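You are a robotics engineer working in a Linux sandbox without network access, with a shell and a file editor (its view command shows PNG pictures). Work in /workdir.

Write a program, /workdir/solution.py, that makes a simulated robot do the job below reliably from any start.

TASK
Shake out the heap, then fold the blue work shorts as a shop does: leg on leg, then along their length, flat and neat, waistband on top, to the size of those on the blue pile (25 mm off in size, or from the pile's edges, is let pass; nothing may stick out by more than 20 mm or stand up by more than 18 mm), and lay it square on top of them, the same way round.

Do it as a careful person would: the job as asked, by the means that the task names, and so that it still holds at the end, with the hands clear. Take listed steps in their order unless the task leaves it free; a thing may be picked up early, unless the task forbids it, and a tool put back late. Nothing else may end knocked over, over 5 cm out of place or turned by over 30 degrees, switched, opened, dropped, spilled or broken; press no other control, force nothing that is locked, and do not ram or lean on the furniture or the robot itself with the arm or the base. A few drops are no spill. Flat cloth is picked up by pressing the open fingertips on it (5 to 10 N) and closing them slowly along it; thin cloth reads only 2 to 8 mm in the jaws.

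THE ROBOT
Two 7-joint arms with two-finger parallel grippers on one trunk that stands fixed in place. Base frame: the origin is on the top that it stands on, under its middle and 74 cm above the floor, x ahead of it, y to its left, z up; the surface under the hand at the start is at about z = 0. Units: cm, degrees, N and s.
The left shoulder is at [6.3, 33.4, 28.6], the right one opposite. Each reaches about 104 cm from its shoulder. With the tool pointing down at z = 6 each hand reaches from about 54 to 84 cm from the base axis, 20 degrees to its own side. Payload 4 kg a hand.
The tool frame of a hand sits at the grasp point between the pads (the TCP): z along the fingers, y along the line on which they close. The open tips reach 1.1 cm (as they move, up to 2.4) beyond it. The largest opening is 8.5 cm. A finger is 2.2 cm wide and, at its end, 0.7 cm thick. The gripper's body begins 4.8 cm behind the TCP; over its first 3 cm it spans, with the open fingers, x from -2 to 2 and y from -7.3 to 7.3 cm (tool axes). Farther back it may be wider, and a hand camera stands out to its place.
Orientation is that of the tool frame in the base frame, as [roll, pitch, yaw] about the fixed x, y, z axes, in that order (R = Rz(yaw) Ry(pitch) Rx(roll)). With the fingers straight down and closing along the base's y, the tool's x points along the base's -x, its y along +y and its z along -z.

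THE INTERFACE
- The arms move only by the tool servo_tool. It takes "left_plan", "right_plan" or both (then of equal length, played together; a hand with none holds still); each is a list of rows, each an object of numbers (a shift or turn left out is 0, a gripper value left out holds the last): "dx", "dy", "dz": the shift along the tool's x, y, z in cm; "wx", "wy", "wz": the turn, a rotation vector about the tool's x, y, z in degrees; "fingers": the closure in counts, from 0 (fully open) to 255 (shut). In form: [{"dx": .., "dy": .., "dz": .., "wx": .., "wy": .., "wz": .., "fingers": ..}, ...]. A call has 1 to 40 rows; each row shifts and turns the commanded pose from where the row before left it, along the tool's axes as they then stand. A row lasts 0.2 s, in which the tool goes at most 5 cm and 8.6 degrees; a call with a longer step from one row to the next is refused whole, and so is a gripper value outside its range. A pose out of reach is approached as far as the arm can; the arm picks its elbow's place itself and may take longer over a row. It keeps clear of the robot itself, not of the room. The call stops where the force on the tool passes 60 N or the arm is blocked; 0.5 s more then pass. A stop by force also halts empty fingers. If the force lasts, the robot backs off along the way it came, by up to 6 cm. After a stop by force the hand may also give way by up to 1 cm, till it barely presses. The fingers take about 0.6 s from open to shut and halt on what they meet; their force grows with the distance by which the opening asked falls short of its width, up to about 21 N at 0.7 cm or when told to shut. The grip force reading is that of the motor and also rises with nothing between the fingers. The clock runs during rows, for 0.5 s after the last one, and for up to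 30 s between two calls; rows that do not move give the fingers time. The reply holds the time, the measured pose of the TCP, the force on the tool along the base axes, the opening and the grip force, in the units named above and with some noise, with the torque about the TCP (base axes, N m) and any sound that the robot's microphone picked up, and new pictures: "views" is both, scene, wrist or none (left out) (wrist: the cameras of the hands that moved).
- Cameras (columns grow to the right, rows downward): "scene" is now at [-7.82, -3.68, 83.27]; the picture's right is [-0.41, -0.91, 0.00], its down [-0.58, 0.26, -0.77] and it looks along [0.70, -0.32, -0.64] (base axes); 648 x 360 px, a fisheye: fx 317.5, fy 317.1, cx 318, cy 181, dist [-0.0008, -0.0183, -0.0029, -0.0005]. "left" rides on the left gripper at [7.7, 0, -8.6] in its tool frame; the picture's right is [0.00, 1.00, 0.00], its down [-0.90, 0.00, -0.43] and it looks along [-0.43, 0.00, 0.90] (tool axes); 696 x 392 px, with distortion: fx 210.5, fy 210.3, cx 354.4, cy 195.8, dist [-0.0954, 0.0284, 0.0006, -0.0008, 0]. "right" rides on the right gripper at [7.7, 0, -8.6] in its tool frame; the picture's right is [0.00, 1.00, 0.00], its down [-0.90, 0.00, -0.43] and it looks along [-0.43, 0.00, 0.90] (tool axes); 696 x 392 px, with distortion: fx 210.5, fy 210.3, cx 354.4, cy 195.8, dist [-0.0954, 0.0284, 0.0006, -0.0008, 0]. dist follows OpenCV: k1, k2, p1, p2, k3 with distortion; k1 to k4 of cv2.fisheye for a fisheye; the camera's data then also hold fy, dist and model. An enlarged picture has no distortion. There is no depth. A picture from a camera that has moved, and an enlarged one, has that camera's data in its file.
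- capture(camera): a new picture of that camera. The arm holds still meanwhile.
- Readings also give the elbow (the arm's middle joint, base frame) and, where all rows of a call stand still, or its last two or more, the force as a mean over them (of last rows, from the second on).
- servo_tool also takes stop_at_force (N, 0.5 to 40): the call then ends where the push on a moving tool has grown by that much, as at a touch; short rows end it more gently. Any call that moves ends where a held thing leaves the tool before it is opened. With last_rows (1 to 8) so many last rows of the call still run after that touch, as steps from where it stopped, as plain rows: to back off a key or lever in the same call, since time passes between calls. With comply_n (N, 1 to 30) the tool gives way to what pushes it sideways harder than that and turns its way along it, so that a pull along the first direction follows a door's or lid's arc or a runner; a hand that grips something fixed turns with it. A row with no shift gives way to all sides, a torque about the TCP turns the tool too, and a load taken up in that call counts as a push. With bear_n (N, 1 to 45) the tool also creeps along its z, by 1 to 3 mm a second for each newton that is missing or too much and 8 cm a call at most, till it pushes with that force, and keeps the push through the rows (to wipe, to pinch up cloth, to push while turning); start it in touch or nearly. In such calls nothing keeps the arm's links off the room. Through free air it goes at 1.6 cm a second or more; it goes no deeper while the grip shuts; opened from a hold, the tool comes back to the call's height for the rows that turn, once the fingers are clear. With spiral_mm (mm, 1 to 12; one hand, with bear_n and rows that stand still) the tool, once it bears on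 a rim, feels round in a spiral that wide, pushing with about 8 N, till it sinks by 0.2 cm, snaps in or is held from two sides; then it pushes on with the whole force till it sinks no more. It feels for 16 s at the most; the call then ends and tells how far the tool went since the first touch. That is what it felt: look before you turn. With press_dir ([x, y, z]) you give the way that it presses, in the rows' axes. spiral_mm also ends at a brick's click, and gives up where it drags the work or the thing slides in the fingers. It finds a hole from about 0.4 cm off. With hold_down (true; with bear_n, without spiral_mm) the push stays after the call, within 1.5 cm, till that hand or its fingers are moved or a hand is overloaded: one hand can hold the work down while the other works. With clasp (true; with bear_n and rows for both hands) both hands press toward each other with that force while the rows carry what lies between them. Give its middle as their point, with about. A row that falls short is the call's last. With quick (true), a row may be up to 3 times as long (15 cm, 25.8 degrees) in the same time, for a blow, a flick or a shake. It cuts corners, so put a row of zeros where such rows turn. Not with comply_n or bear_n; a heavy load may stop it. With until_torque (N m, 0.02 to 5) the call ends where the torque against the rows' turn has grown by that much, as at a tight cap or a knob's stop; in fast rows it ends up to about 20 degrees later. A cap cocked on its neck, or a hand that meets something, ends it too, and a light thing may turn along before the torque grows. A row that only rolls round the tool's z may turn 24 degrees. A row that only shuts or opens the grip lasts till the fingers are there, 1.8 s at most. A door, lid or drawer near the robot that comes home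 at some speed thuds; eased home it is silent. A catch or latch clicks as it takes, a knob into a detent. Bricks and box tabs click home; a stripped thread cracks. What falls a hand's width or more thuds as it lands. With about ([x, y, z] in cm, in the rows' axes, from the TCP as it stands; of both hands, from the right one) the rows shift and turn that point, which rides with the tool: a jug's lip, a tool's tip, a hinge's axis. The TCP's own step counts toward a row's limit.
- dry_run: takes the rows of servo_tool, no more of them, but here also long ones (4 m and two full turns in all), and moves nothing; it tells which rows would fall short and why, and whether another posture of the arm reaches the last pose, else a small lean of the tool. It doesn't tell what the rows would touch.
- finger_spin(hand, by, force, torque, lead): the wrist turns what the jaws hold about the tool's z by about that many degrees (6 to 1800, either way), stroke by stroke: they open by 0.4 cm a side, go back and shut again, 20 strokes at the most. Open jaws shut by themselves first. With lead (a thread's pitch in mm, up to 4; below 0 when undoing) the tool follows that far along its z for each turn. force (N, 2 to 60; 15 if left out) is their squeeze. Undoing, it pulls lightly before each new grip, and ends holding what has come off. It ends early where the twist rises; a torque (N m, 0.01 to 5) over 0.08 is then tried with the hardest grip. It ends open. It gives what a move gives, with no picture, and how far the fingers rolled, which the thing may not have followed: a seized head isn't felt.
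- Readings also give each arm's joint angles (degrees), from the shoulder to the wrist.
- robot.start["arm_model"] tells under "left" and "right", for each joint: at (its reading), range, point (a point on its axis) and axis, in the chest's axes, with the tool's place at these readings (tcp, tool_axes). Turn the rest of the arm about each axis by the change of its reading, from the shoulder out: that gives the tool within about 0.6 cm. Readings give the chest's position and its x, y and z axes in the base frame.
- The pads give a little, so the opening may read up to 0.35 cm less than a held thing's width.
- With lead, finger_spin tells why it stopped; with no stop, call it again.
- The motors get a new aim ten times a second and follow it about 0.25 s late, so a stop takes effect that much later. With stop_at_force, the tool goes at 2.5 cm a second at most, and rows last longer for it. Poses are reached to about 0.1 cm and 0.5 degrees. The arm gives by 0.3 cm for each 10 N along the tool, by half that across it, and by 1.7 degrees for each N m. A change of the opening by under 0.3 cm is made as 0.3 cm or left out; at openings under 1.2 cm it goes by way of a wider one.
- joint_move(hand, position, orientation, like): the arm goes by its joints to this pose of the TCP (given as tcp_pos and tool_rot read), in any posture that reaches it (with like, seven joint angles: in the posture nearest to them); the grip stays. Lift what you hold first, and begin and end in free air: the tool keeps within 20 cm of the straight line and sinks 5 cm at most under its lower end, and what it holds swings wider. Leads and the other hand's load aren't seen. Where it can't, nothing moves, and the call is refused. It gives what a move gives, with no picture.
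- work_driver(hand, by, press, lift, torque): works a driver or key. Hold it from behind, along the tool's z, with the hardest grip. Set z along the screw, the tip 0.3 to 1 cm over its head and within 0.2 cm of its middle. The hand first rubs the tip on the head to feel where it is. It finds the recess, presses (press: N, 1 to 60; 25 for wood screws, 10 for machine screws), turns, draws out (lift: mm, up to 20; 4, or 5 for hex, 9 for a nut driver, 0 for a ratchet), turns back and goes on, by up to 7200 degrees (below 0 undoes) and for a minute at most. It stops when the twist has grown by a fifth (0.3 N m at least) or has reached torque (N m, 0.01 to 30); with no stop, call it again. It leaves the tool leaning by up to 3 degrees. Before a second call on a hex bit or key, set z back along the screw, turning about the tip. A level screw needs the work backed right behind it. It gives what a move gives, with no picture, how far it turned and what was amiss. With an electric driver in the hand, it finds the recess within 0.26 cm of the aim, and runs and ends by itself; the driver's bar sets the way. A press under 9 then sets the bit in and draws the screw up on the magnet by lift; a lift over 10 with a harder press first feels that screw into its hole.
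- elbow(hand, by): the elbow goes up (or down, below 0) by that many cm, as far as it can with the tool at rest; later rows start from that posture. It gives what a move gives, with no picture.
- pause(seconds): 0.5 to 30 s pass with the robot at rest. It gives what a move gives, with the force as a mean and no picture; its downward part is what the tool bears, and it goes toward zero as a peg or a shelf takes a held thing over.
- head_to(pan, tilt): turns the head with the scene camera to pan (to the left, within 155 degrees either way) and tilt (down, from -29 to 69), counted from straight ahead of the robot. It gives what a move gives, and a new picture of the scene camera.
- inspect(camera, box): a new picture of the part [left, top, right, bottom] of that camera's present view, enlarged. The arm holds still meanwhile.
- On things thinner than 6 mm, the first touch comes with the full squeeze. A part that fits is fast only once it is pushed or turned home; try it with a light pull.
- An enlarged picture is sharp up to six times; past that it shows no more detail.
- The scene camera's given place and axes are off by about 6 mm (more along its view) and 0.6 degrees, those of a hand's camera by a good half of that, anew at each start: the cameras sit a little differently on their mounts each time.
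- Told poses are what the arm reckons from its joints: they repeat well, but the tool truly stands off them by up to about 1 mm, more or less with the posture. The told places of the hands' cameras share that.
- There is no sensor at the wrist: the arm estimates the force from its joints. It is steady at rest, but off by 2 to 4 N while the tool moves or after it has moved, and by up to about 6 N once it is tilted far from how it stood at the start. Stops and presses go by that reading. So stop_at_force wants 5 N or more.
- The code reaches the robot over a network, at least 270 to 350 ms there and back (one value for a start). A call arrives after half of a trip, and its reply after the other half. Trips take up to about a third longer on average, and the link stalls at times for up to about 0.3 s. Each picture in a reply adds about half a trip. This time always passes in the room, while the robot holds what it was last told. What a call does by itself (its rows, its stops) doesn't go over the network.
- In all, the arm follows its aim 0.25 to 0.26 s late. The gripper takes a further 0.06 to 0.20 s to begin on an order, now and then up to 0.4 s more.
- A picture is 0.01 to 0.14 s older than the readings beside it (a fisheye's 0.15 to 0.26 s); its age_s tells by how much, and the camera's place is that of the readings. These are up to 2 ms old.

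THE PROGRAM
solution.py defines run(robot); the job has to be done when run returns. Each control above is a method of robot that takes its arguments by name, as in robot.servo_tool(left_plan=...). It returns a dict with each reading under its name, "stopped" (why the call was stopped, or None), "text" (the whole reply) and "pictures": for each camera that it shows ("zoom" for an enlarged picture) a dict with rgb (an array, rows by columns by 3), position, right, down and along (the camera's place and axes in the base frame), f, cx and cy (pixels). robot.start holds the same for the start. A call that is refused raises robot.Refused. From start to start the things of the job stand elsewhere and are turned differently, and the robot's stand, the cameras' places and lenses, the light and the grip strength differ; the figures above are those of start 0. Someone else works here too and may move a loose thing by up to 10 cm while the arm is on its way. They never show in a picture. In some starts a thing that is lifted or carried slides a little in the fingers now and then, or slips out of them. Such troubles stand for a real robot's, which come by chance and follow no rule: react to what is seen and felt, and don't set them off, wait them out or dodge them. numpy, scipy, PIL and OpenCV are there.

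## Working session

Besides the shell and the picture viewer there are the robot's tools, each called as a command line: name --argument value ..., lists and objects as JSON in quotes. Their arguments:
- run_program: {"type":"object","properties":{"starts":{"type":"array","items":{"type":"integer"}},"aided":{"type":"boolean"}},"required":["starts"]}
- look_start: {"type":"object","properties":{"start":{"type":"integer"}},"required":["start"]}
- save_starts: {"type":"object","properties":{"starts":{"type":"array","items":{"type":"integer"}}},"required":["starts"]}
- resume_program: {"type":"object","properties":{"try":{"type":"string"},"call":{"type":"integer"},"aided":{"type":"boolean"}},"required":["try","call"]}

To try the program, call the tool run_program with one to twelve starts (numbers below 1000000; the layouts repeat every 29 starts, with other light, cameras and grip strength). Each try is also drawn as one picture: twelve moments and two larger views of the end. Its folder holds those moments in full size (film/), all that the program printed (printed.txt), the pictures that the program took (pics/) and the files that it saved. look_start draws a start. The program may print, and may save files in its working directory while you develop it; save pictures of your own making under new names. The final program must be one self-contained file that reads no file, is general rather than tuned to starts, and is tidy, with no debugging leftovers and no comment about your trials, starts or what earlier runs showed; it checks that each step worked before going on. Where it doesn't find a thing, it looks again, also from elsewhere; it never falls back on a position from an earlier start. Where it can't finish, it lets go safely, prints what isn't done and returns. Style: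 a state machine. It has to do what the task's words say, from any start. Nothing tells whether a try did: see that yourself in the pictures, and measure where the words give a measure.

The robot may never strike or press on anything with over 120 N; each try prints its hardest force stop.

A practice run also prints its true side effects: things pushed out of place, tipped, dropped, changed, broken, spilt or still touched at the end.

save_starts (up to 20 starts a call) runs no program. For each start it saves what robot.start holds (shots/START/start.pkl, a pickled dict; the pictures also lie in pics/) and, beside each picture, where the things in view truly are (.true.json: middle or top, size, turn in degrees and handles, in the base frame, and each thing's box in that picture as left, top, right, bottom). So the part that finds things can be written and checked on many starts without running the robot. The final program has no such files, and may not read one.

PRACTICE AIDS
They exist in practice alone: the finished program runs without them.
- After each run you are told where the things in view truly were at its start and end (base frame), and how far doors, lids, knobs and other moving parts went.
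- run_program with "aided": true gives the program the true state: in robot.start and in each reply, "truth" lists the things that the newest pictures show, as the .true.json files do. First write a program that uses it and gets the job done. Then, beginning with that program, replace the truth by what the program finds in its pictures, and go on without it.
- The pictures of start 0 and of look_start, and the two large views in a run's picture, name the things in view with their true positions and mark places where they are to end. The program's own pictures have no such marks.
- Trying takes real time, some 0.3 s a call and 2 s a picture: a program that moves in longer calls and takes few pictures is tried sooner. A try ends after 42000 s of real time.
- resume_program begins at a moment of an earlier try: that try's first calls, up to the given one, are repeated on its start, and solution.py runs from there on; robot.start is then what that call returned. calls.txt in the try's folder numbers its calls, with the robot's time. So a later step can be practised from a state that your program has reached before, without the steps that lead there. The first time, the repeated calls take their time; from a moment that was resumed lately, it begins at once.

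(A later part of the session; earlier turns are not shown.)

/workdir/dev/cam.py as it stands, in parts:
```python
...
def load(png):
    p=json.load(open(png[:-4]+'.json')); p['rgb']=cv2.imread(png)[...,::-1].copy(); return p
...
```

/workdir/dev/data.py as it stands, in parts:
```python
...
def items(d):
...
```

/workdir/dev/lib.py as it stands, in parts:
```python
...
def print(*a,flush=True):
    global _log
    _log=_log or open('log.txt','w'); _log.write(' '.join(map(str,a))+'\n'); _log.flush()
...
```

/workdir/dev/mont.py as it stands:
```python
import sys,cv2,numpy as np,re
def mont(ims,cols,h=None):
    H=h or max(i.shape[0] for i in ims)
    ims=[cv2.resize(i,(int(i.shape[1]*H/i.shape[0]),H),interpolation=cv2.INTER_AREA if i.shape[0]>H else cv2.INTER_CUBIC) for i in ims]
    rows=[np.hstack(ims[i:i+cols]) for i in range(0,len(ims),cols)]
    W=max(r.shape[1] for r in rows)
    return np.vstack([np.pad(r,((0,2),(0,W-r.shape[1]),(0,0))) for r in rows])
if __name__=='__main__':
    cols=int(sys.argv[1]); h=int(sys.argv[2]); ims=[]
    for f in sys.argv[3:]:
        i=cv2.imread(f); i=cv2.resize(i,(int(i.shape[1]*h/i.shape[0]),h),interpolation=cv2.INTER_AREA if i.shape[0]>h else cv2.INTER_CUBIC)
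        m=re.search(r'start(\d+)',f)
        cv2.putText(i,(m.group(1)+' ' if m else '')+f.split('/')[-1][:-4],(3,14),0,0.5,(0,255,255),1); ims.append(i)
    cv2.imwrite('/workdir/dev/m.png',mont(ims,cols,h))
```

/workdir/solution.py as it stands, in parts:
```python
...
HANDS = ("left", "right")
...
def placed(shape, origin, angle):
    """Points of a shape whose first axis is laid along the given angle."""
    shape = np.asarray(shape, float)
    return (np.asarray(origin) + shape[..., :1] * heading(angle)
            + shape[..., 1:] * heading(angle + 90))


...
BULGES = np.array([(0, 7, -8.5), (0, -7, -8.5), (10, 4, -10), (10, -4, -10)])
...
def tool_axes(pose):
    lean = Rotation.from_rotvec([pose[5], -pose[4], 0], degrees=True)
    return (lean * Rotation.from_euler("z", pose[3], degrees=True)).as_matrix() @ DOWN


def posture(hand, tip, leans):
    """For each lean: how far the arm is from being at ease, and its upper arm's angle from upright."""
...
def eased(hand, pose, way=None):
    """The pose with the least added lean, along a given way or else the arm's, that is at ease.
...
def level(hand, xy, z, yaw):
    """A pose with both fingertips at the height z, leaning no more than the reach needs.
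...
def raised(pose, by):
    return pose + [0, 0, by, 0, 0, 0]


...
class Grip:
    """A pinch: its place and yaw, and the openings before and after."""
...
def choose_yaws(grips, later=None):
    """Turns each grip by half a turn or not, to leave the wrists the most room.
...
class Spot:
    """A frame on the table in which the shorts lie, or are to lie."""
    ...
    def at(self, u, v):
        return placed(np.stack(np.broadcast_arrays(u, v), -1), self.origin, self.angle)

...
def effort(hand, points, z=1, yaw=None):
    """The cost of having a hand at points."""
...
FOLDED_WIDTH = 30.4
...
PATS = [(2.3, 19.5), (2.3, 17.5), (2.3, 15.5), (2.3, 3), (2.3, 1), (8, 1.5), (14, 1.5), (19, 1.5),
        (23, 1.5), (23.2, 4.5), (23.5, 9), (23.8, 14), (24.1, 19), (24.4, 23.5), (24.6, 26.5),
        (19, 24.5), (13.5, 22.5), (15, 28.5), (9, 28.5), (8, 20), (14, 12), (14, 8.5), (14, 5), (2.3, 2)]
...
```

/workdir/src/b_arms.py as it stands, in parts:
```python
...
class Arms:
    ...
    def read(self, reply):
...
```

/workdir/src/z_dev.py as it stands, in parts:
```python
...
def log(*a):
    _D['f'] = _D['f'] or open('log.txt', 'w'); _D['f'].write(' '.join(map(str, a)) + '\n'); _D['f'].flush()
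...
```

View /workdir/dev/m.png

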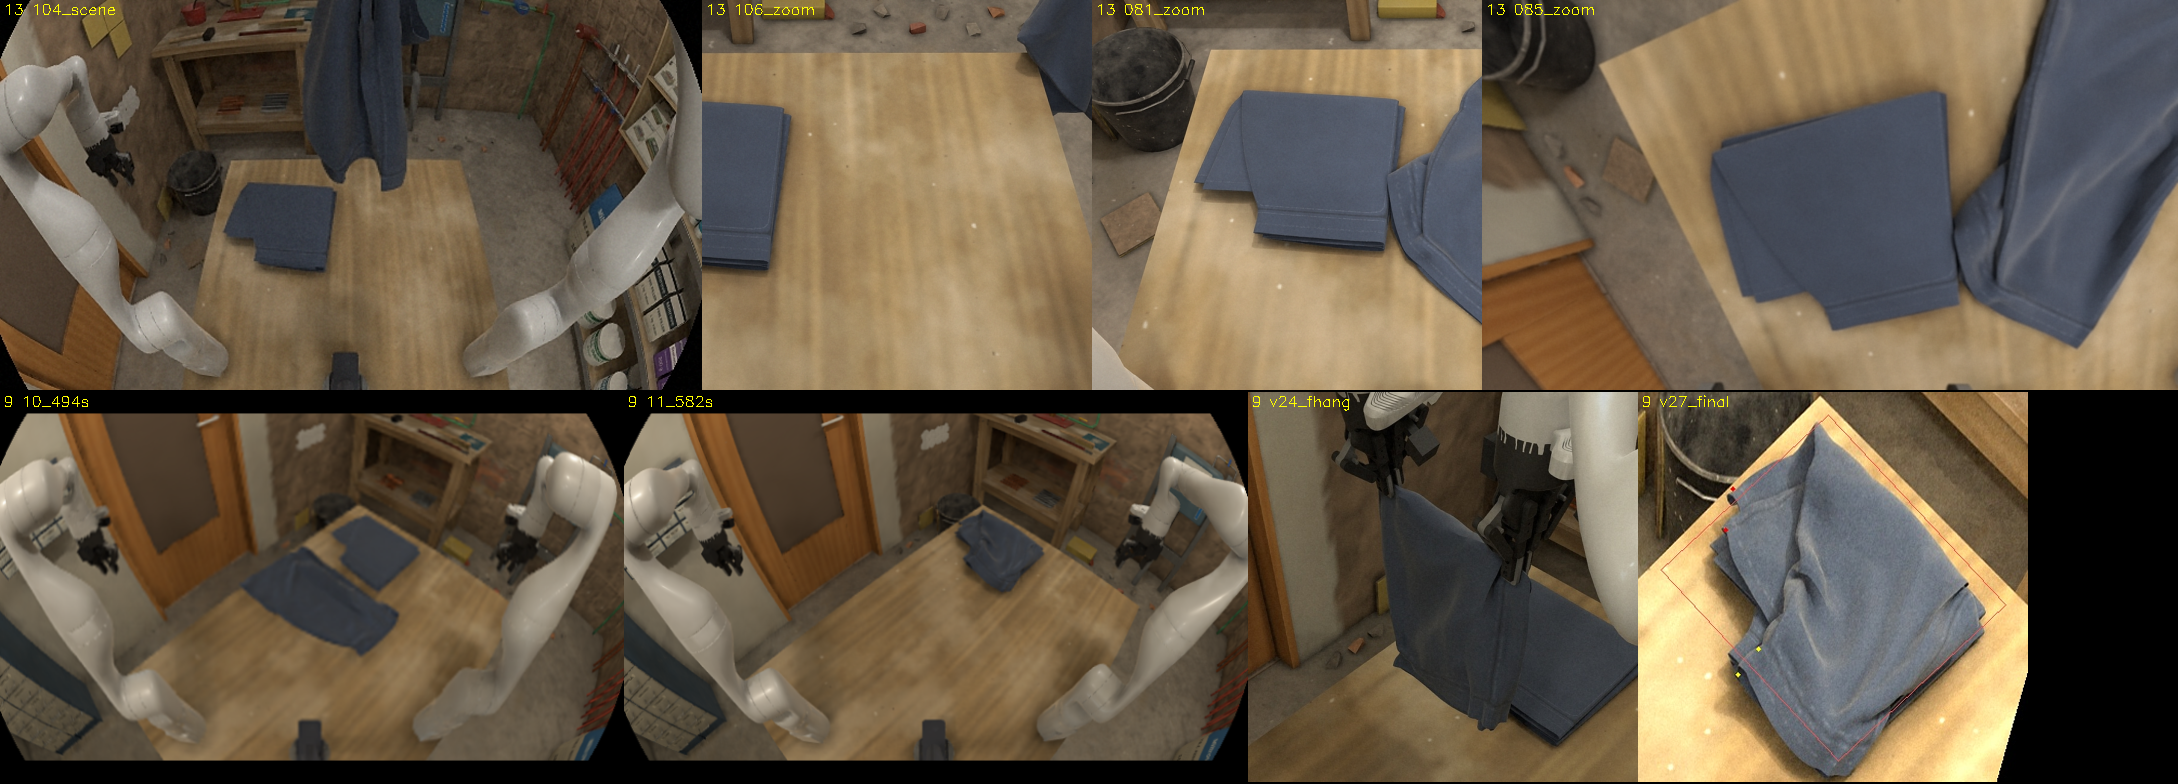

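```bash
cd /workdir && cat runs/039_start5/solution.py | tail -3; grep -n "^pile\|fhang\|show placed" runs/042_start9/log.txt | cut -c1-250 | tail -5; cat > /tmp/p9.py <<'E'
import sys; sys.path.insert(0,'/workdir')
from solution import *
np.set_printoptions(suppress=True,precision=1,linewidth=200)
centre,angle=np.array([float(sys.argv[1]),float(sys.argv[2])]),float(sys.argv[3])
goal=Spot(placed((-FOLDED_WIDTH/2,13.4),centre,angle),angle-90)
places,yaw=goal.at(*np.transpose(PATS)),goal.angle+90
e=np.array([effort(h,places,4,yaw) for h in HANDS]); print(e.sum(1))
main=e.sum(1).argmin(); others=e[main]>e[1-main]+4
for hand,share in ((HANDS[main],places[~others]),(HANDS[1-main],places[others])):
    if len(share):
        g=choose_yaws({hand:Grip(share.mean(0),yaw,2.5)})[hand]
        for p in share:
            pose=level(hand,p,3.35,g.yaw); up=tool_axes(pose)[2]
            r=raised(pose,3.7)
            print(hand,pose,'bulge',(pose[2]+BULGES@up),'strain %.1f'%posture(hand,pose[:3],pose[4:])[0],'raised',eased(hand,r)[4:])
E
python3 /tmp/p9.py $(grep "^pile" runs/042_start9/log.txt | tail -1 | tr -d '[]' | awk '{print $3,$4,$5}')
```

```text
VARIANTS = {'*': BASE}
for _i, _s in enumerate([1, 2, 3, 5, 7, 10, 13, 16, 18, 21, 0, 19]):
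    VARIANTS[_s] = dict(BASE, hstretch=(0.6, 1.2)[_i % 2], pat=(0.7, 0.3)[_i // 2 % 2], fsweep=(0, 2.0)[_i % 3 == 1], wsweep=(0.5, 2.5)[_i // 3 % 2])
42:pile 0.086 [ 72.5 -23.2] 43.8
92:pile 1.0 [0. 0.] 0.0
170:pile 0.118 [ 72.2 -23.8] 42.9
177:fhang t 511.8 cpu 9659 | l [65.4,1.4,37.0,-142.3,15.0,-7.8] F[0,-1,-2] w0.52 J[16,45,-44,33,34,92,103] | r [47.9,-12.1,36.9,-141.9,0.0,0.1] F[0,-1,-2] w0.48 J[62,31,69,65,-29,101,-144]
179:show placed t 536.7 cpu 9920 | l [39.9,56.0,26.0,0.2,-0.1,0.2] F[2,-1,0] w3.52 J[-35,15,-1,93,0,72,34] | r [40.0,-55.9,26.0,-0.2,-0.1,0.0] F[0,-2,-1] w3.48 J[-72,24,-56,92,21,75,14]
[2109.4   10.2]
right [ 67.8 -12.7   3.4  42.9   0.    0. ] bulge [11.8 11.8 13.3 13.3] strain 0.0 raised [0. 0.]
right [ 66.3 -14.1   3.4  42.9   0.    0. ] bulge [11.8 11.8 13.3 13.3] strain 0.0 raised [0. 0.]
right [ 64.9 -15.5   3.4  42.9   0.    0. ] bulge [11.8 11.8 13.3 13.3] strain 0.0 raised [0. 0.]
right [ 55.7 -24.    3.4  42.9   0.    0. ] bulge [11.8 11.8 13.3 13.3] strain 0.0 raised [0. 0.]
right [ 54.2 -25.3   3.4  42.9   0.    0. ] bulge [11.8 11.8 13.3 13.3] strain 0.0 raised [0. 0.]
right [ 58.5 -29.2   3.4  42.9   0.    0. ] bulge [11.8 11.8 13.3 13.3] strain 0.0 raised [0. 0.]
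right [ 62.6 -33.6   3.4  42.9   0.    0. ] bulge [11.8 11.8 13.3 13.3] strain 0.0 raised [0. 0.]
right [ 66.  -37.2   3.4  42.9   0.    0. ] bulge [11.8 11.8 13.3 13.3] strain 0.0 raised [0. 0.]
right [ 68.7 -40.2   3.4  42.9   0.    0. ] bulge [11.8 11.8 13.3 13.3] strain 0.0 raised [0. 0.]
right [ 71.  -38.3   3.4  42.9   0.    0. ] bulge [11.8 11.8 13.3 13.3] strain 0.0 raised [0. 0.]
right [ 74.5 -35.4   3.4  42.9   0.    0. ] bulge [11.8 11.8 13.3 13.3] strain 0.0 raised [0. 0.]
right [ 78.4 -32.2   3.5  42.9   4.4   4.1] bulge [11.9 11.9 14.5 14.5] strain 0.0 raised [5.4 4.1]
right [ 82.3 -29.1   3.6  42.9  11.   10.2] bulge [11.8 11.8 15.9 15.9] strain 0.0 raised [12.  10.3]
right [ 85.8 -26.2   3.8  42.9  16.8  15.7] bulge [11.6 11.6 16.9 16.9] strain 0.0 raised [17.8 15.7]
right [ 88.1 -24.3   3.9  42.9  21.2  19.7] bulge [11.3 11.3 17.5 17.5] strain 0.0 raised [22.2 19.8]
right [ 82.8 -21.6   3.7  42.9  12.5  11.6] bulge [11.8 11.8 16.2 16.2] strain 0.0 raised [13.4 11.7]
right [ 77.6 -18.9   3.5  42.9   4.4   4.1] bulge [11.9 11.9 14.5 14.5] strain 0.0 raised [5.4 4.3]
right [ 83.  -15.9   3.7  42.9  13.2  12.3] bulge [11.8 11.8 16.3 16.3] strain 0.0 raised [14.2 12.5]
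right [ 78.9 -11.5   3.6  42.9   8.8   8.2] bulge [11.9 11.9 15.4 15.4] strain 0.0 raised [9.7 8.5]
right [ 72.  -16.6   3.4  42.9   0.    0. ] bulge [11.8 11.8 13.3 13.3] strain 0.0 raised [0. 0.]
right [ 70.3 -26.4   3.4  42.9   0.    0. ] bulge [11.8 11.8 13.3 13.3] strain 0.0 raised [0. 0.]
right [ 67.7 -28.8   3.4  42.9   0.    0. ] bulge [11.8 11.8 13.3 13.3] strain 0.0 raised [0. 0.]
right [ 65.1 -31.2   3.4  42.9   0.    0. ] bulge [11.8 11.8 13.3 13.3] strain 0.0 raised [0. 0.]
right [ 55.  -24.7   3.4  42.9   0.    0. ] bulge [11.8 11.8 13.3 13.3] strain 0.0 raised [0. 0.]
```

```bash
cd /workdir && for s in 0 19 1 13; do echo "## $s"; grep "^pile\|^plan\|^calib" runs/042_start$s/log.txt | cut -c1-150; done; python3 - <<'E'
import glob,re
# success of re-lays by span index
import collections
c=collections.Counter()
for d in sorted(glob.glob('runs/039_start*')+glob.glob('runs/042_start*')):
    L=open(d+'/log.txt').read().split('\n'); sp=None
    st=[l for l in L if l.startswith(('==','span'))]
    for i,l in enumerate(st):
        if l.startswith('span') and i+2<len(st):
            prev=st[i-2] if i>1 else ''
            k=('relay' if prev=='== check_pair' else 'first', round(float(l.split()[1])) if prev=='== check_pair' else 0)
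            c[k,st[i+2]]+=1
for k in sorted(c): print(k,c[k])
E
```

```text
## 0
calib 4 [ 0.35  0.03 -0.17  0.4   0.15 -0.23]
pile 0.08 [ 68.1 -14.4] 55.6
plan right ([29.0, -21.0], 70.0, 1.7) ([29.0, 6.0], -70.0, 1.0) ([71.0, -21.0], 15.0, 0.1) ([32.0, -21.0], 65.0, 1.9) ([26.0, -16.0], 20.0, 5.3)
pile 0.081 [ 68.1 -14.4] 55.6
pile 1.0 [0. 0.] 0.0
pile 1.0 [0. 0.] 0.0
pile 0.155 [ 69.4 -19.5] 49.8
plan right ([29.0, -21.0], 70.0, 1.7) ([30.0, 3.0], -70.0, 1.0) ([71.0, -26.0], 10.0, 0.0) ([34.0, -22.0], 60.0, 1.6) ([29.0, -21.0], 25.0, 3.1)
pile 0.721 [63.2  0.4] -173.2
pile 1.0 [0. 0.] 0.0
## 19
calib 4 [-0.   -0.04  0.19  0.28  0.31  0.02]
pile 0.051 [31.7 58.1] 43.8
plan right ([29.0, -8.0], 70.0, 1.0) ([29.0, 26.0], -80.0, 3.0) ([76.0, 26.0], 5.0, 4.7) ([28.0, 3.0], 45.0, 8.0) ([41.0, -9.0], 40.0, 2.4)
pile 0.047 [31.7 58. ] 44.0
pile 1.0 [0. 0.] 0.0
pile 0.04 [31.7 58.1] 44.0
pile 0.38 [22.6 51.2] -138.8
pile 0.057 [29.6 60.8] 134.2
## 1
calib 4 [ 0.11  0.2   0.48  0.24  0.1  -0.14]
pile 0.071 [50.3 20.2] 104.2
plan left ([29.0, -26.0], 40.0, 2.6) ([40.0, -4.0], -50.0, 2.2) ([66.0, -8.0], 15.0, 2.0) ([24.0, 9.0], -30.0, 2.9) ([18.0, -15.0], -30.0, 1.0)
pile 0.071 [50.3 20.2] 104.2
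pile 1.0 [0. 0.] 0.0
pile 0.094 [50.4 19.8] 104.2
## 13
calib 4 [-0.05  0.04 -0.76  0.61 -0.22  0.05]
pile 0.067 [46.3 19.7] 85.5
plan left ([29.0, -26.0], 40.0, 2.7) ([38.0, -3.0], -50.0, 1.9) ([68.0, -8.0], 20.0, 3.2) ([24.0, -4.0], -5.0, 4.0) ([17.0, -14.0], -30.0, 0.7)
pile 0.067 [46.3 19.7] 85.2
pile 0.443 [43.7  9. ] -96.6
pile 1.0 [0. 0.] 0.0
pile 0.064 [46.3 19.7] 85.4
pile 0.063 [46.3 19.7] 85.4
pile 0.063 [46.3 19.7] 85.5
pile 0.063 [46.3 19.7] 85.3
pile 0.063 [46.3 19.7] 85.4
pile 0.064 [46.2 19.7] 85.4
pile 0.063 [46.3 19.7] 85.4
pile 0.063 [46.3 19.7] 85.4
pile 0.063 [46.3 19.7] 85.4
pile 0.062 [46.3 19.7] 85.3
pile 0.064 [46.2 19.7] 85.6
(('first', 0), '== lay_open') 24
(('first', 0), '== lay_pair') 29
(('first', 0), '== take_apex') 63
(('relay', 37), '== take_apex') 1
(('relay', 38), '== take_apex') 6
(('relay', 41), '== take_apex') 1
(('relay', 46), '== lay_open') 10
(('relay', 46), '== lay_pair') 6
(('relay', 46), '== take_apex') 2
(('relay', 50), '== take_apex') 1
(('relay', 52), '== take_apex') 2
(('relay', 53), '== lay_pair') 1
(('relay', 54), '== lay_open') 2
(('relay', 54), '== lay_pair') 3
(('relay', 54), '== take_apex') 4
```

```bash
cd /workdir && ls dev; cat dev/ed.py; cat dev/mock.py | head -120; cat runs/042_start4/pics/$(ls runs/042_start4/pics | grep zoom.json | tail -1)
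```

```text
__pycache__
brief.py
build.sh
c.py
cam.py
chk.py
data.pkl
data.py
e1.py
e2.py
e3.py
e4.py
e5.py
ed.py
eye2.py
fake.py
grid.py
hybrid.py
k.py
lay.py
lib.py
lib0.py
list.py
m.png
m1.png
mock.py
mont.py
pairs.py
piles.pkl
pinches.py
plan.py
scenes0.png
scenes1.png
scenes2.png
see.py
t2.py
t3.py
t4.py
t5.py
t6.py
t7.py
t8.py
t9.py
tables.pkl
td.png
td.py
tv.py
u1.py
u2.py
u3.py
u4.py
u5.py
u6.py
u7.py
w.py
J='/workdir/src/d_job.py'; B='/workdir/src/b_arms.py'; P='/workdir/src/d_plan.py'; Z='/workdir/src/z_dev.py'; C='/workdir/src/c_eye.py'; A='/workdir/src/a_geo.py'
def sub(f,a,b,n=1):
    s=open(f).read(); assert s.count(a)>=1,(f,a); open(f,'w').write(s.replace(a,b) if n==0 else s.replace(a,b,n))
def cut(f,a,b,new):
    s=open(f).read(); i=s.index(a); j=s.index(b,i); open(f,'w').write(s[:i]+new+s[j:])
"""Kinematic stand-in: checks row limits, reach and code paths with drawn pictures."""
import sys,os,pickle,glob,inspect as I; sys.path.insert(0,'/workdir/dev'); import cam
st=int(sys.argv[1]); d=f'/tmp/mock_start{st}'; os.makedirs(d,exist_ok=True); os.chdir(d)
for f in glob.glob('*.jpg'): os.remove(f)
exec(open('/workdir/solution.py').read())
TB=pickle.load(open('/workdir/dev/tables.pkl','rb'))[st%29]; PL=pickle.load(open('/workdir/dev/piles.pkl','rb'))[st%29]
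wide=cam.load(sorted(glob.glob(f'/workdir/runs/0[01]*_start{st%29}/pics/005_scene.png'))[-1])
exec(open('/workdir/dev/fake.py').read()); _D['st']=st
class Refused(Exception): pass
class Robot:
    Refused=Refused
    def __init__(s):
        s.p={h:np.array([40.,30*SIDE[h],30]) for h in HANDS}; s.R={h:DOWN.copy() for h in HANDS}; s.w=dict.fromkeys(HANDS,8.5); s.t=0; s.start=s.rep(); s.taut=iter([56]*40)
    def rep(s,**k):
        r={'time':round(s.t,1),'stopped':None,'text':'','pictures':{},**k}
        for h in HANDS:
            r[h+'_tcp_pos']=s.p[h].tolist(); r[h+'_tool_rot']=Rotation.from_matrix(s.R[h]).as_euler('xyz',degrees=True).tolist(); r[h+'_width']=s.w[h]; r[h+'_ft_force']=[0,0,0]; r[h+'_joint angles']=[-SIDE[h]*bearing(s.p[h]-shoulder(h)),0,0,0,0,0,0]
            w=s.p[h]-31*s.R[h][:,2]-shoulder(h); D=np.linalg.norm(w); e=np.arctan2(w[2],np.hypot(*w[:2]))+np.arccos(np.clip((42.1**2+D*D-31.4**2)/(2*42.1*D),-1,1))
            r[h+'_elbow']=shoulder(h)+42.1*np.r_[np.cos(e)*unit(w[:2]),np.sin(e)]
        return r
    def servo_tool(s,left_plan=None,right_plan=None,quick=False,stop_at_force=None,**k):
        P={h:p for h,p in (('left',left_plan),('right',right_plan)) if p}; n={len(p) for p in P.values()}; assert len(n)==1 and 1<=min(n)<=40,n
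        lim=next(s.taut) if stop_at_force else 999; worst=0; gap=99; roll=0
        for i in range(min(n)):
            for h,p in P.items():
                r=p[i]; dd=np.array([r.get(x,0) for x in ('dx','dy','dz')]); w=np.array([r.get(x,0) for x in ('wx','wy','wz')]); m=3 if quick else 1
                assert np.linalg.norm(dd)<=5*m and np.linalg.norm(w)<=8.6*m,(i,h,dd,w)
                s.p[h]=s.p[h]+s.R[h]@dd; s.R[h]=s.R[h]@Rotation.from_rotvec(w,degrees=True).as_matrix()
                if 'fingers' in r: assert 0<=r['fingers']<=255; s.w[h]=max(0.8,8.5*(1-r['fingers']/255))
                a=s.R[h][:,2]; worst=max(worst,float(posture(h,s.p[h]+TIP*a,np.degrees(np.arccos(np.clip(-a[2],-1,1)))*unit(a[:2]))[0]))
                out=bearing(s.p[h]-31*a-shoulder(h)); x=s.R[h][:,0]; lean=np.degrees(np.arccos(np.clip(-a[2],-1,1)))*unit(a[:2]); yw=bearing((tool_axes([0,0,0,0,*lean])@DOWN).T@x)
                roll=max(roll,abs(wrap(yw-out)))
            s.t+=0.2
            A=Arms.__new__(Arms); A.reply=s.rep(); pts={h:[(x,r) for a,b,r in A.links()[4*k:4*k+4]+A.grippers()[3*k:3*k+3] for x in np.linspace(a,b,6)] for k,h in enumerate(HANDS)}
            gap=min(gap,min(dist(x,y)-r-q for x,r in pts['left'] for y,q in pts['right']))
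            if dist(s.p['left'],s.p['right'])>lim: break
        if worst>1 or gap<2 or roll>135: log('  MOCK strain %.1f gap %.1f roll %.0f'%(worst,gap,roll),[f.function for f in I.stack()[2:5]],s.p['left'].round(),s.p['right'].round())
        s.t+=0.9; return s.rep()
    def joint_move(s,hand,position,orientation,like=None):
        s.p[hand]=np.array(position); s.R[hand]=Rotation.from_euler('xyz',orientation,degrees=True).as_matrix(); s.t+=6; return s.rep()
    def draw(s,p): return drawn(p,TB,(np.array(PL[:2]),PL[2]))
    def elbow(s,hand,by): return s.rep()
    def head_to(s,pan,tilt): return s.rep(pictures={'scene':s.draw(wide)})
    def capture(s,camera):
        if camera=='scene': return s.rep(pictures={camera:s.draw(wide)})
        R=s.R[camera]; p=dict(rgb=np.zeros((392,696,3),'u1'),position=s.p[camera]+R@[7.7,0,-8.6],right=R@[0,1,0],down=R@[-.9,0,-.43],along=R@[-.43,0,.9],f=210,cx=348,cy=196)
        s.hp=p; return s.rep(pictures={camera:s.draw(p)})
    def inspect(s,camera,box):
        assert box[2]>box[0] and box[3]>box[1]
        if camera!='scene': return {'pictures':{'zoom':s.draw(dict(s.hp,rgb=np.zeros((784,1392,3),'u1'),f=420,cx=696,cy=392))}}
        r=cam.ray(wide,[[(box[0]+box[2])/2,(box[1]+box[3])/2],[box[0],box[1]]]); a=r[0]; rt=unit(np.cross(wide['down'],a))
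        p=dict(rgb=np.zeros((648,648,3),'u1'),position=np.array(wide['position']),along=a,right=rt,down=np.cross(a,rt),f=324*317/(max(box[2]-box[0],box[3]-box[1])/2),cx=324,cy=324)
        return {'pictures':{'zoom':s.draw(p)}}
_D['truth']={'own_corners':[[0,0,0]]*4,'neck':[0,0,0],'top_z':0,'lies_open':0,'corners':[[0,0,0]]*4}
run(Robot()); print(st,open('log.txt').read() if len(sys.argv)>2 else ''.join(l for l in open('log.txt') if l.startswith(('plan','  MOCK','SETB','Trace','NOTE','pair ','apex'))))
{"position": [-8.12, -0.02, 81.49], "right": [-0.0023, -1.0, 0.0], "down": [-0.7867, 0.0018, -0.6173], "along": [0.6173, -0.0014, -0.7867], "f": 1207.6, "cx": 526.9, "cy": 273.1, "age_s": 0.167}
```

```bash
cd /workdir && cat dev/cam.py | head -40; python3 - <<'E'
import glob,re,json,pickle,numpy as np
PL=pickle.load(open('/workdir/dev/piles.pkl','rb'))
print({k:np.round(v,1).tolist() for k,v in (PL.items() if isinstance(PL,dict) else enumerate(PL))})
for d in sorted(glob.glob('runs/03[89]_start*')+glob.glob('runs/042_start*')):
    L=open(d+'/log.txt').read().split('\n'); st=int(d.split('start')[-1]); T=PL[st%29]
    for i,l in enumerate(L):
        if l.startswith('pile') and (L[i+1].startswith('show pile') or L[i+1].startswith('== take_cross') or L[i+1].startswith('== lay_on')):
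            m=re.findall(r'-?[\d.]+',l); mis,x,y,a=map(float,m)
            if mis<0.2:
                t=np.radians(a); dd=np.array([x,y])-T[:2]
                print(d[5:],'hand' if L[i+1].startswith('show') else 'zoom',mis,'du %.1f dv %.1f da %.1f'%(dd@[np.cos(t),np.sin(t)],dd@[-np.sin(t),np.cos(t)],(a-T[2]+90)%180-90))
E
```

```text
import numpy as np, cv2, json
def project(p, P):
    P=np.asarray(P,float); d=P-np.asarray(p['position'])
    x=d@np.asarray(p['right']); y=d@np.asarray(p['down']); z=d@np.asarray(p['along'])
    k=p.get('dist'); f=p['f']; fy=p.get('fy',f)
    if k is not None and p.get('model')=='fisheye':
        r=np.hypot(x,y)+1e-9; t=np.arctan2(r,z); t2=t*t
        td=t*(1+k[0]*t2+k[1]*t2**2+k[2]*t2**3+k[3]*t2**4)
        u=x/r*td; v=y/r*td; ok=t<1.15
    else:
        ok=z>0.5; z=np.where(ok,z,1); u=x/z; v=y/z
        if k is not None:
            r2=u*u+v*v; ok&=r2<5
            g=1+k[0]*r2+k[1]*r2**2+k[4]*r2**3
            u,v=u*g+2*k[2]*u*v+k[3]*(r2+2*u*u), v*g+k[2]*(r2+2*v*v)+2*k[3]*u*v
    return np.stack([u*f+p['cx'], v*fy+p['cy']],-1), ok
def topdown(p, x0,x1,y0,y1,res=0.2,z=0.0):
    xs=np.arange(x1,x0,-res); ys=np.arange(y1,y0,-res)
    X,Y=np.meshgrid(xs,ys,indexing='ij')
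    uv,ok=project(p,np.stack([X,Y,np.full_like(X,z)],-1))
    uv[~ok]=-10
    return cv2.remap(p['rgb'],uv[...,0].astype('f4'),uv[...,1].astype('f4'),cv2.INTER_CUBIC)
def load(png):
    p=json.load(open(png[:-4]+'.json')); p['rgb']=cv2.imread(png)[...,::-1].copy(); return p
def ray(p,uv):
    uv=np.asarray(uv,float).reshape(-1,1,2); K=np.array([[p['f'],0,p['cx']],[0,p.get('fy',p['f']),p['cy']],[0,0,1]])
    k=p.get('dist')
    if k is None: n=(uv[:,0]-[p['cx'],p['cy']])/p['f']
    elif p['model']=='fisheye': n=cv2.fisheye.undistortPoints(uv,K,np.array(k))[:,0]
    else: n=cv2.undistortPointsIter(uv,K,np.array(k),None,None,(3,30,1e-6))[:,0]
    d=n[:,:1]*np.array(p['right'])+n[:,1:]*np.array(p['down'])+np.array(p['along'])
    return d/np.linalg.norm(d,axis=1)[:,None]
def tri(obs):
    A=np.zeros((3,3));b=np.zeros(3)
    for p,uv in obs:
        d=ray(p,uv)[0]; M=np.eye(3)-np.outer(d,d); A+=M; b+=M@np.array(p['position'])
    return np.linalg.solve(A,b)
def onz(p,uv,z):
    d=ray(p,uv); o=np.array(p['position']); return o+d*((z-o[2])/d[:,2])[:,None]
{9: [72.6, -23.1, 44.0], 11: [65.7, 24.1, 102.0], 0: [67.9, -14.3, 57.0], 1: [50.1, 20.1, 105.0], 2: [57.2, 22.9, 102.0], 3: [61.6, 25.4, 93.0], 4: [53.0, 17.5, 92.0], 5: [62.6, 22.6, 81.0], 6: [54.7, 18.7, 93.0], 7: [55.9, 19.2, 93.0], 8: [63.3, 21.0, 104.0], 10: [58.5, 25.9, 93.0], 12: [61.8, -6.7, 43.0], 13: [46.0, 19.9, 86.0], 14: [54.0, 23.3, 102.0], 15: [60.7, 22.0, 77.0], 16: [56.6, 23.0, 95.0], 17: [62.2, 20.4, 91.0], 18: [55.3, 19.8, 98.0], 19: [28.7, 59.5, 135.0], 20: [58.6, -15.7, 47.0], 21: [62.8, 21.6, 86.0], 22: [69.7, -15.8, 60.0], 23: [55.4, 20.5, 103.0], 24: [52.5, 22.5, 108.0], 25: [28.9, 52.7, 150.0], 26: [53.5, 21.3, 98.0], 27: [58.8, 22.0, 80.0], 28: [64.9, 20.2, 98.0]}
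038_start0 zoom 0.036 du 0.2 dv -0.5 da -1.5
038_start1 zoom 0.049 du 0.0 dv -0.6 da -0.7
038_start12 zoom 0.045 du -0.1 dv -0.2 da -0.5
038_start2 zoom 0.04 du 0.1 dv -0.4 da -0.2
038_start22 zoom 0.033 du -0.1 dv -0.3 da -1.3
038_start4 zoom 0.038 du -0.1 dv -0.6 da -1.2
038_start6 zoom 0.036 du -0.0 dv -0.5 da -0.9
038_start7 zoom 0.038 du -0.0 dv -0.5 da -0.7
038_start9 zoom 0.041 du 0.2 dv -0.2 da -0.5
039_start10 zoom 0.102 du -0.7 dv 0.0 da -0.9
039_start13 hand 0.046 du -0.3 dv -0.5 da 0.6
039_start19 hand 0.046 du 0.4 dv -1.3 da -0.1
039_start2 zoom 0.099 du -0.3 dv -0.1 da -0.9
039_start21 zoom 0.105 du -0.6 dv -0.3 da -0.6
039_start3 zoom 0.1 du -0.6 dv -0.1 da -1.4
039_start5 zoom 0.106 du -0.9 dv -0.3 da -1.8
039_start7 zoom 0.099 du -0.5 dv -0.7 da 0.4
042_start1 zoom 0.094 du -0.4 dv -0.2 da -0.8
042_start10 zoom 0.098 du -0.6 dv 0.0 da -1.1
042_start11 zoom 0.111 du -0.4 dv -0.2 da -1.3
042_start11 zoom 0.11 du -0.4 dv -0.2 da -1.5
042_start11 zoom 0.11 du -0.5 dv -0.2 da -1.6
042_start16 zoom 0.099 du -0.6 dv -0.3 da -1.6
042_start16 zoom 0.092 du -0.5 dv -0.3 da -1.4
042_start18 zoom 0.094 du -0.5 dv -0.3 da -0.4
042_start18 zoom 0.094 du -0.5 dv -0.3 da -0.4
042_start18 zoom 0.094 du -0.5 dv -0.3 da -0.4
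042_start19 hand 0.057 du 0.3 dv -1.6 da -0.8
042_start4 zoom 0.126 du -1.0 dv -1.9 da 0.3
042_start4 zoom 0.126 du -1.1 dv -1.8 da 0.4
042_start4 zoom 0.126 du -1.1 dv -1.8 da 0.3
042_start8 zoom 0.106 du -0.4 dv -0.2 da -1.4
042_start9 zoom 0.118 du -0.8 dv -0.2 da -1.1
```

```bash
cd /workdir && python3 dev/mont.py 3 500 $(ls runs/042_start19/*pile.jpg runs/038_start19/*pile.jpg runs/038_start25/*pile.jpg runs/039_start19/*pile.jpg runs/042_start13/*pile.jpg runs/042_start19/*done.jpg 2>/dev/null)
```

```text
(no output)
```

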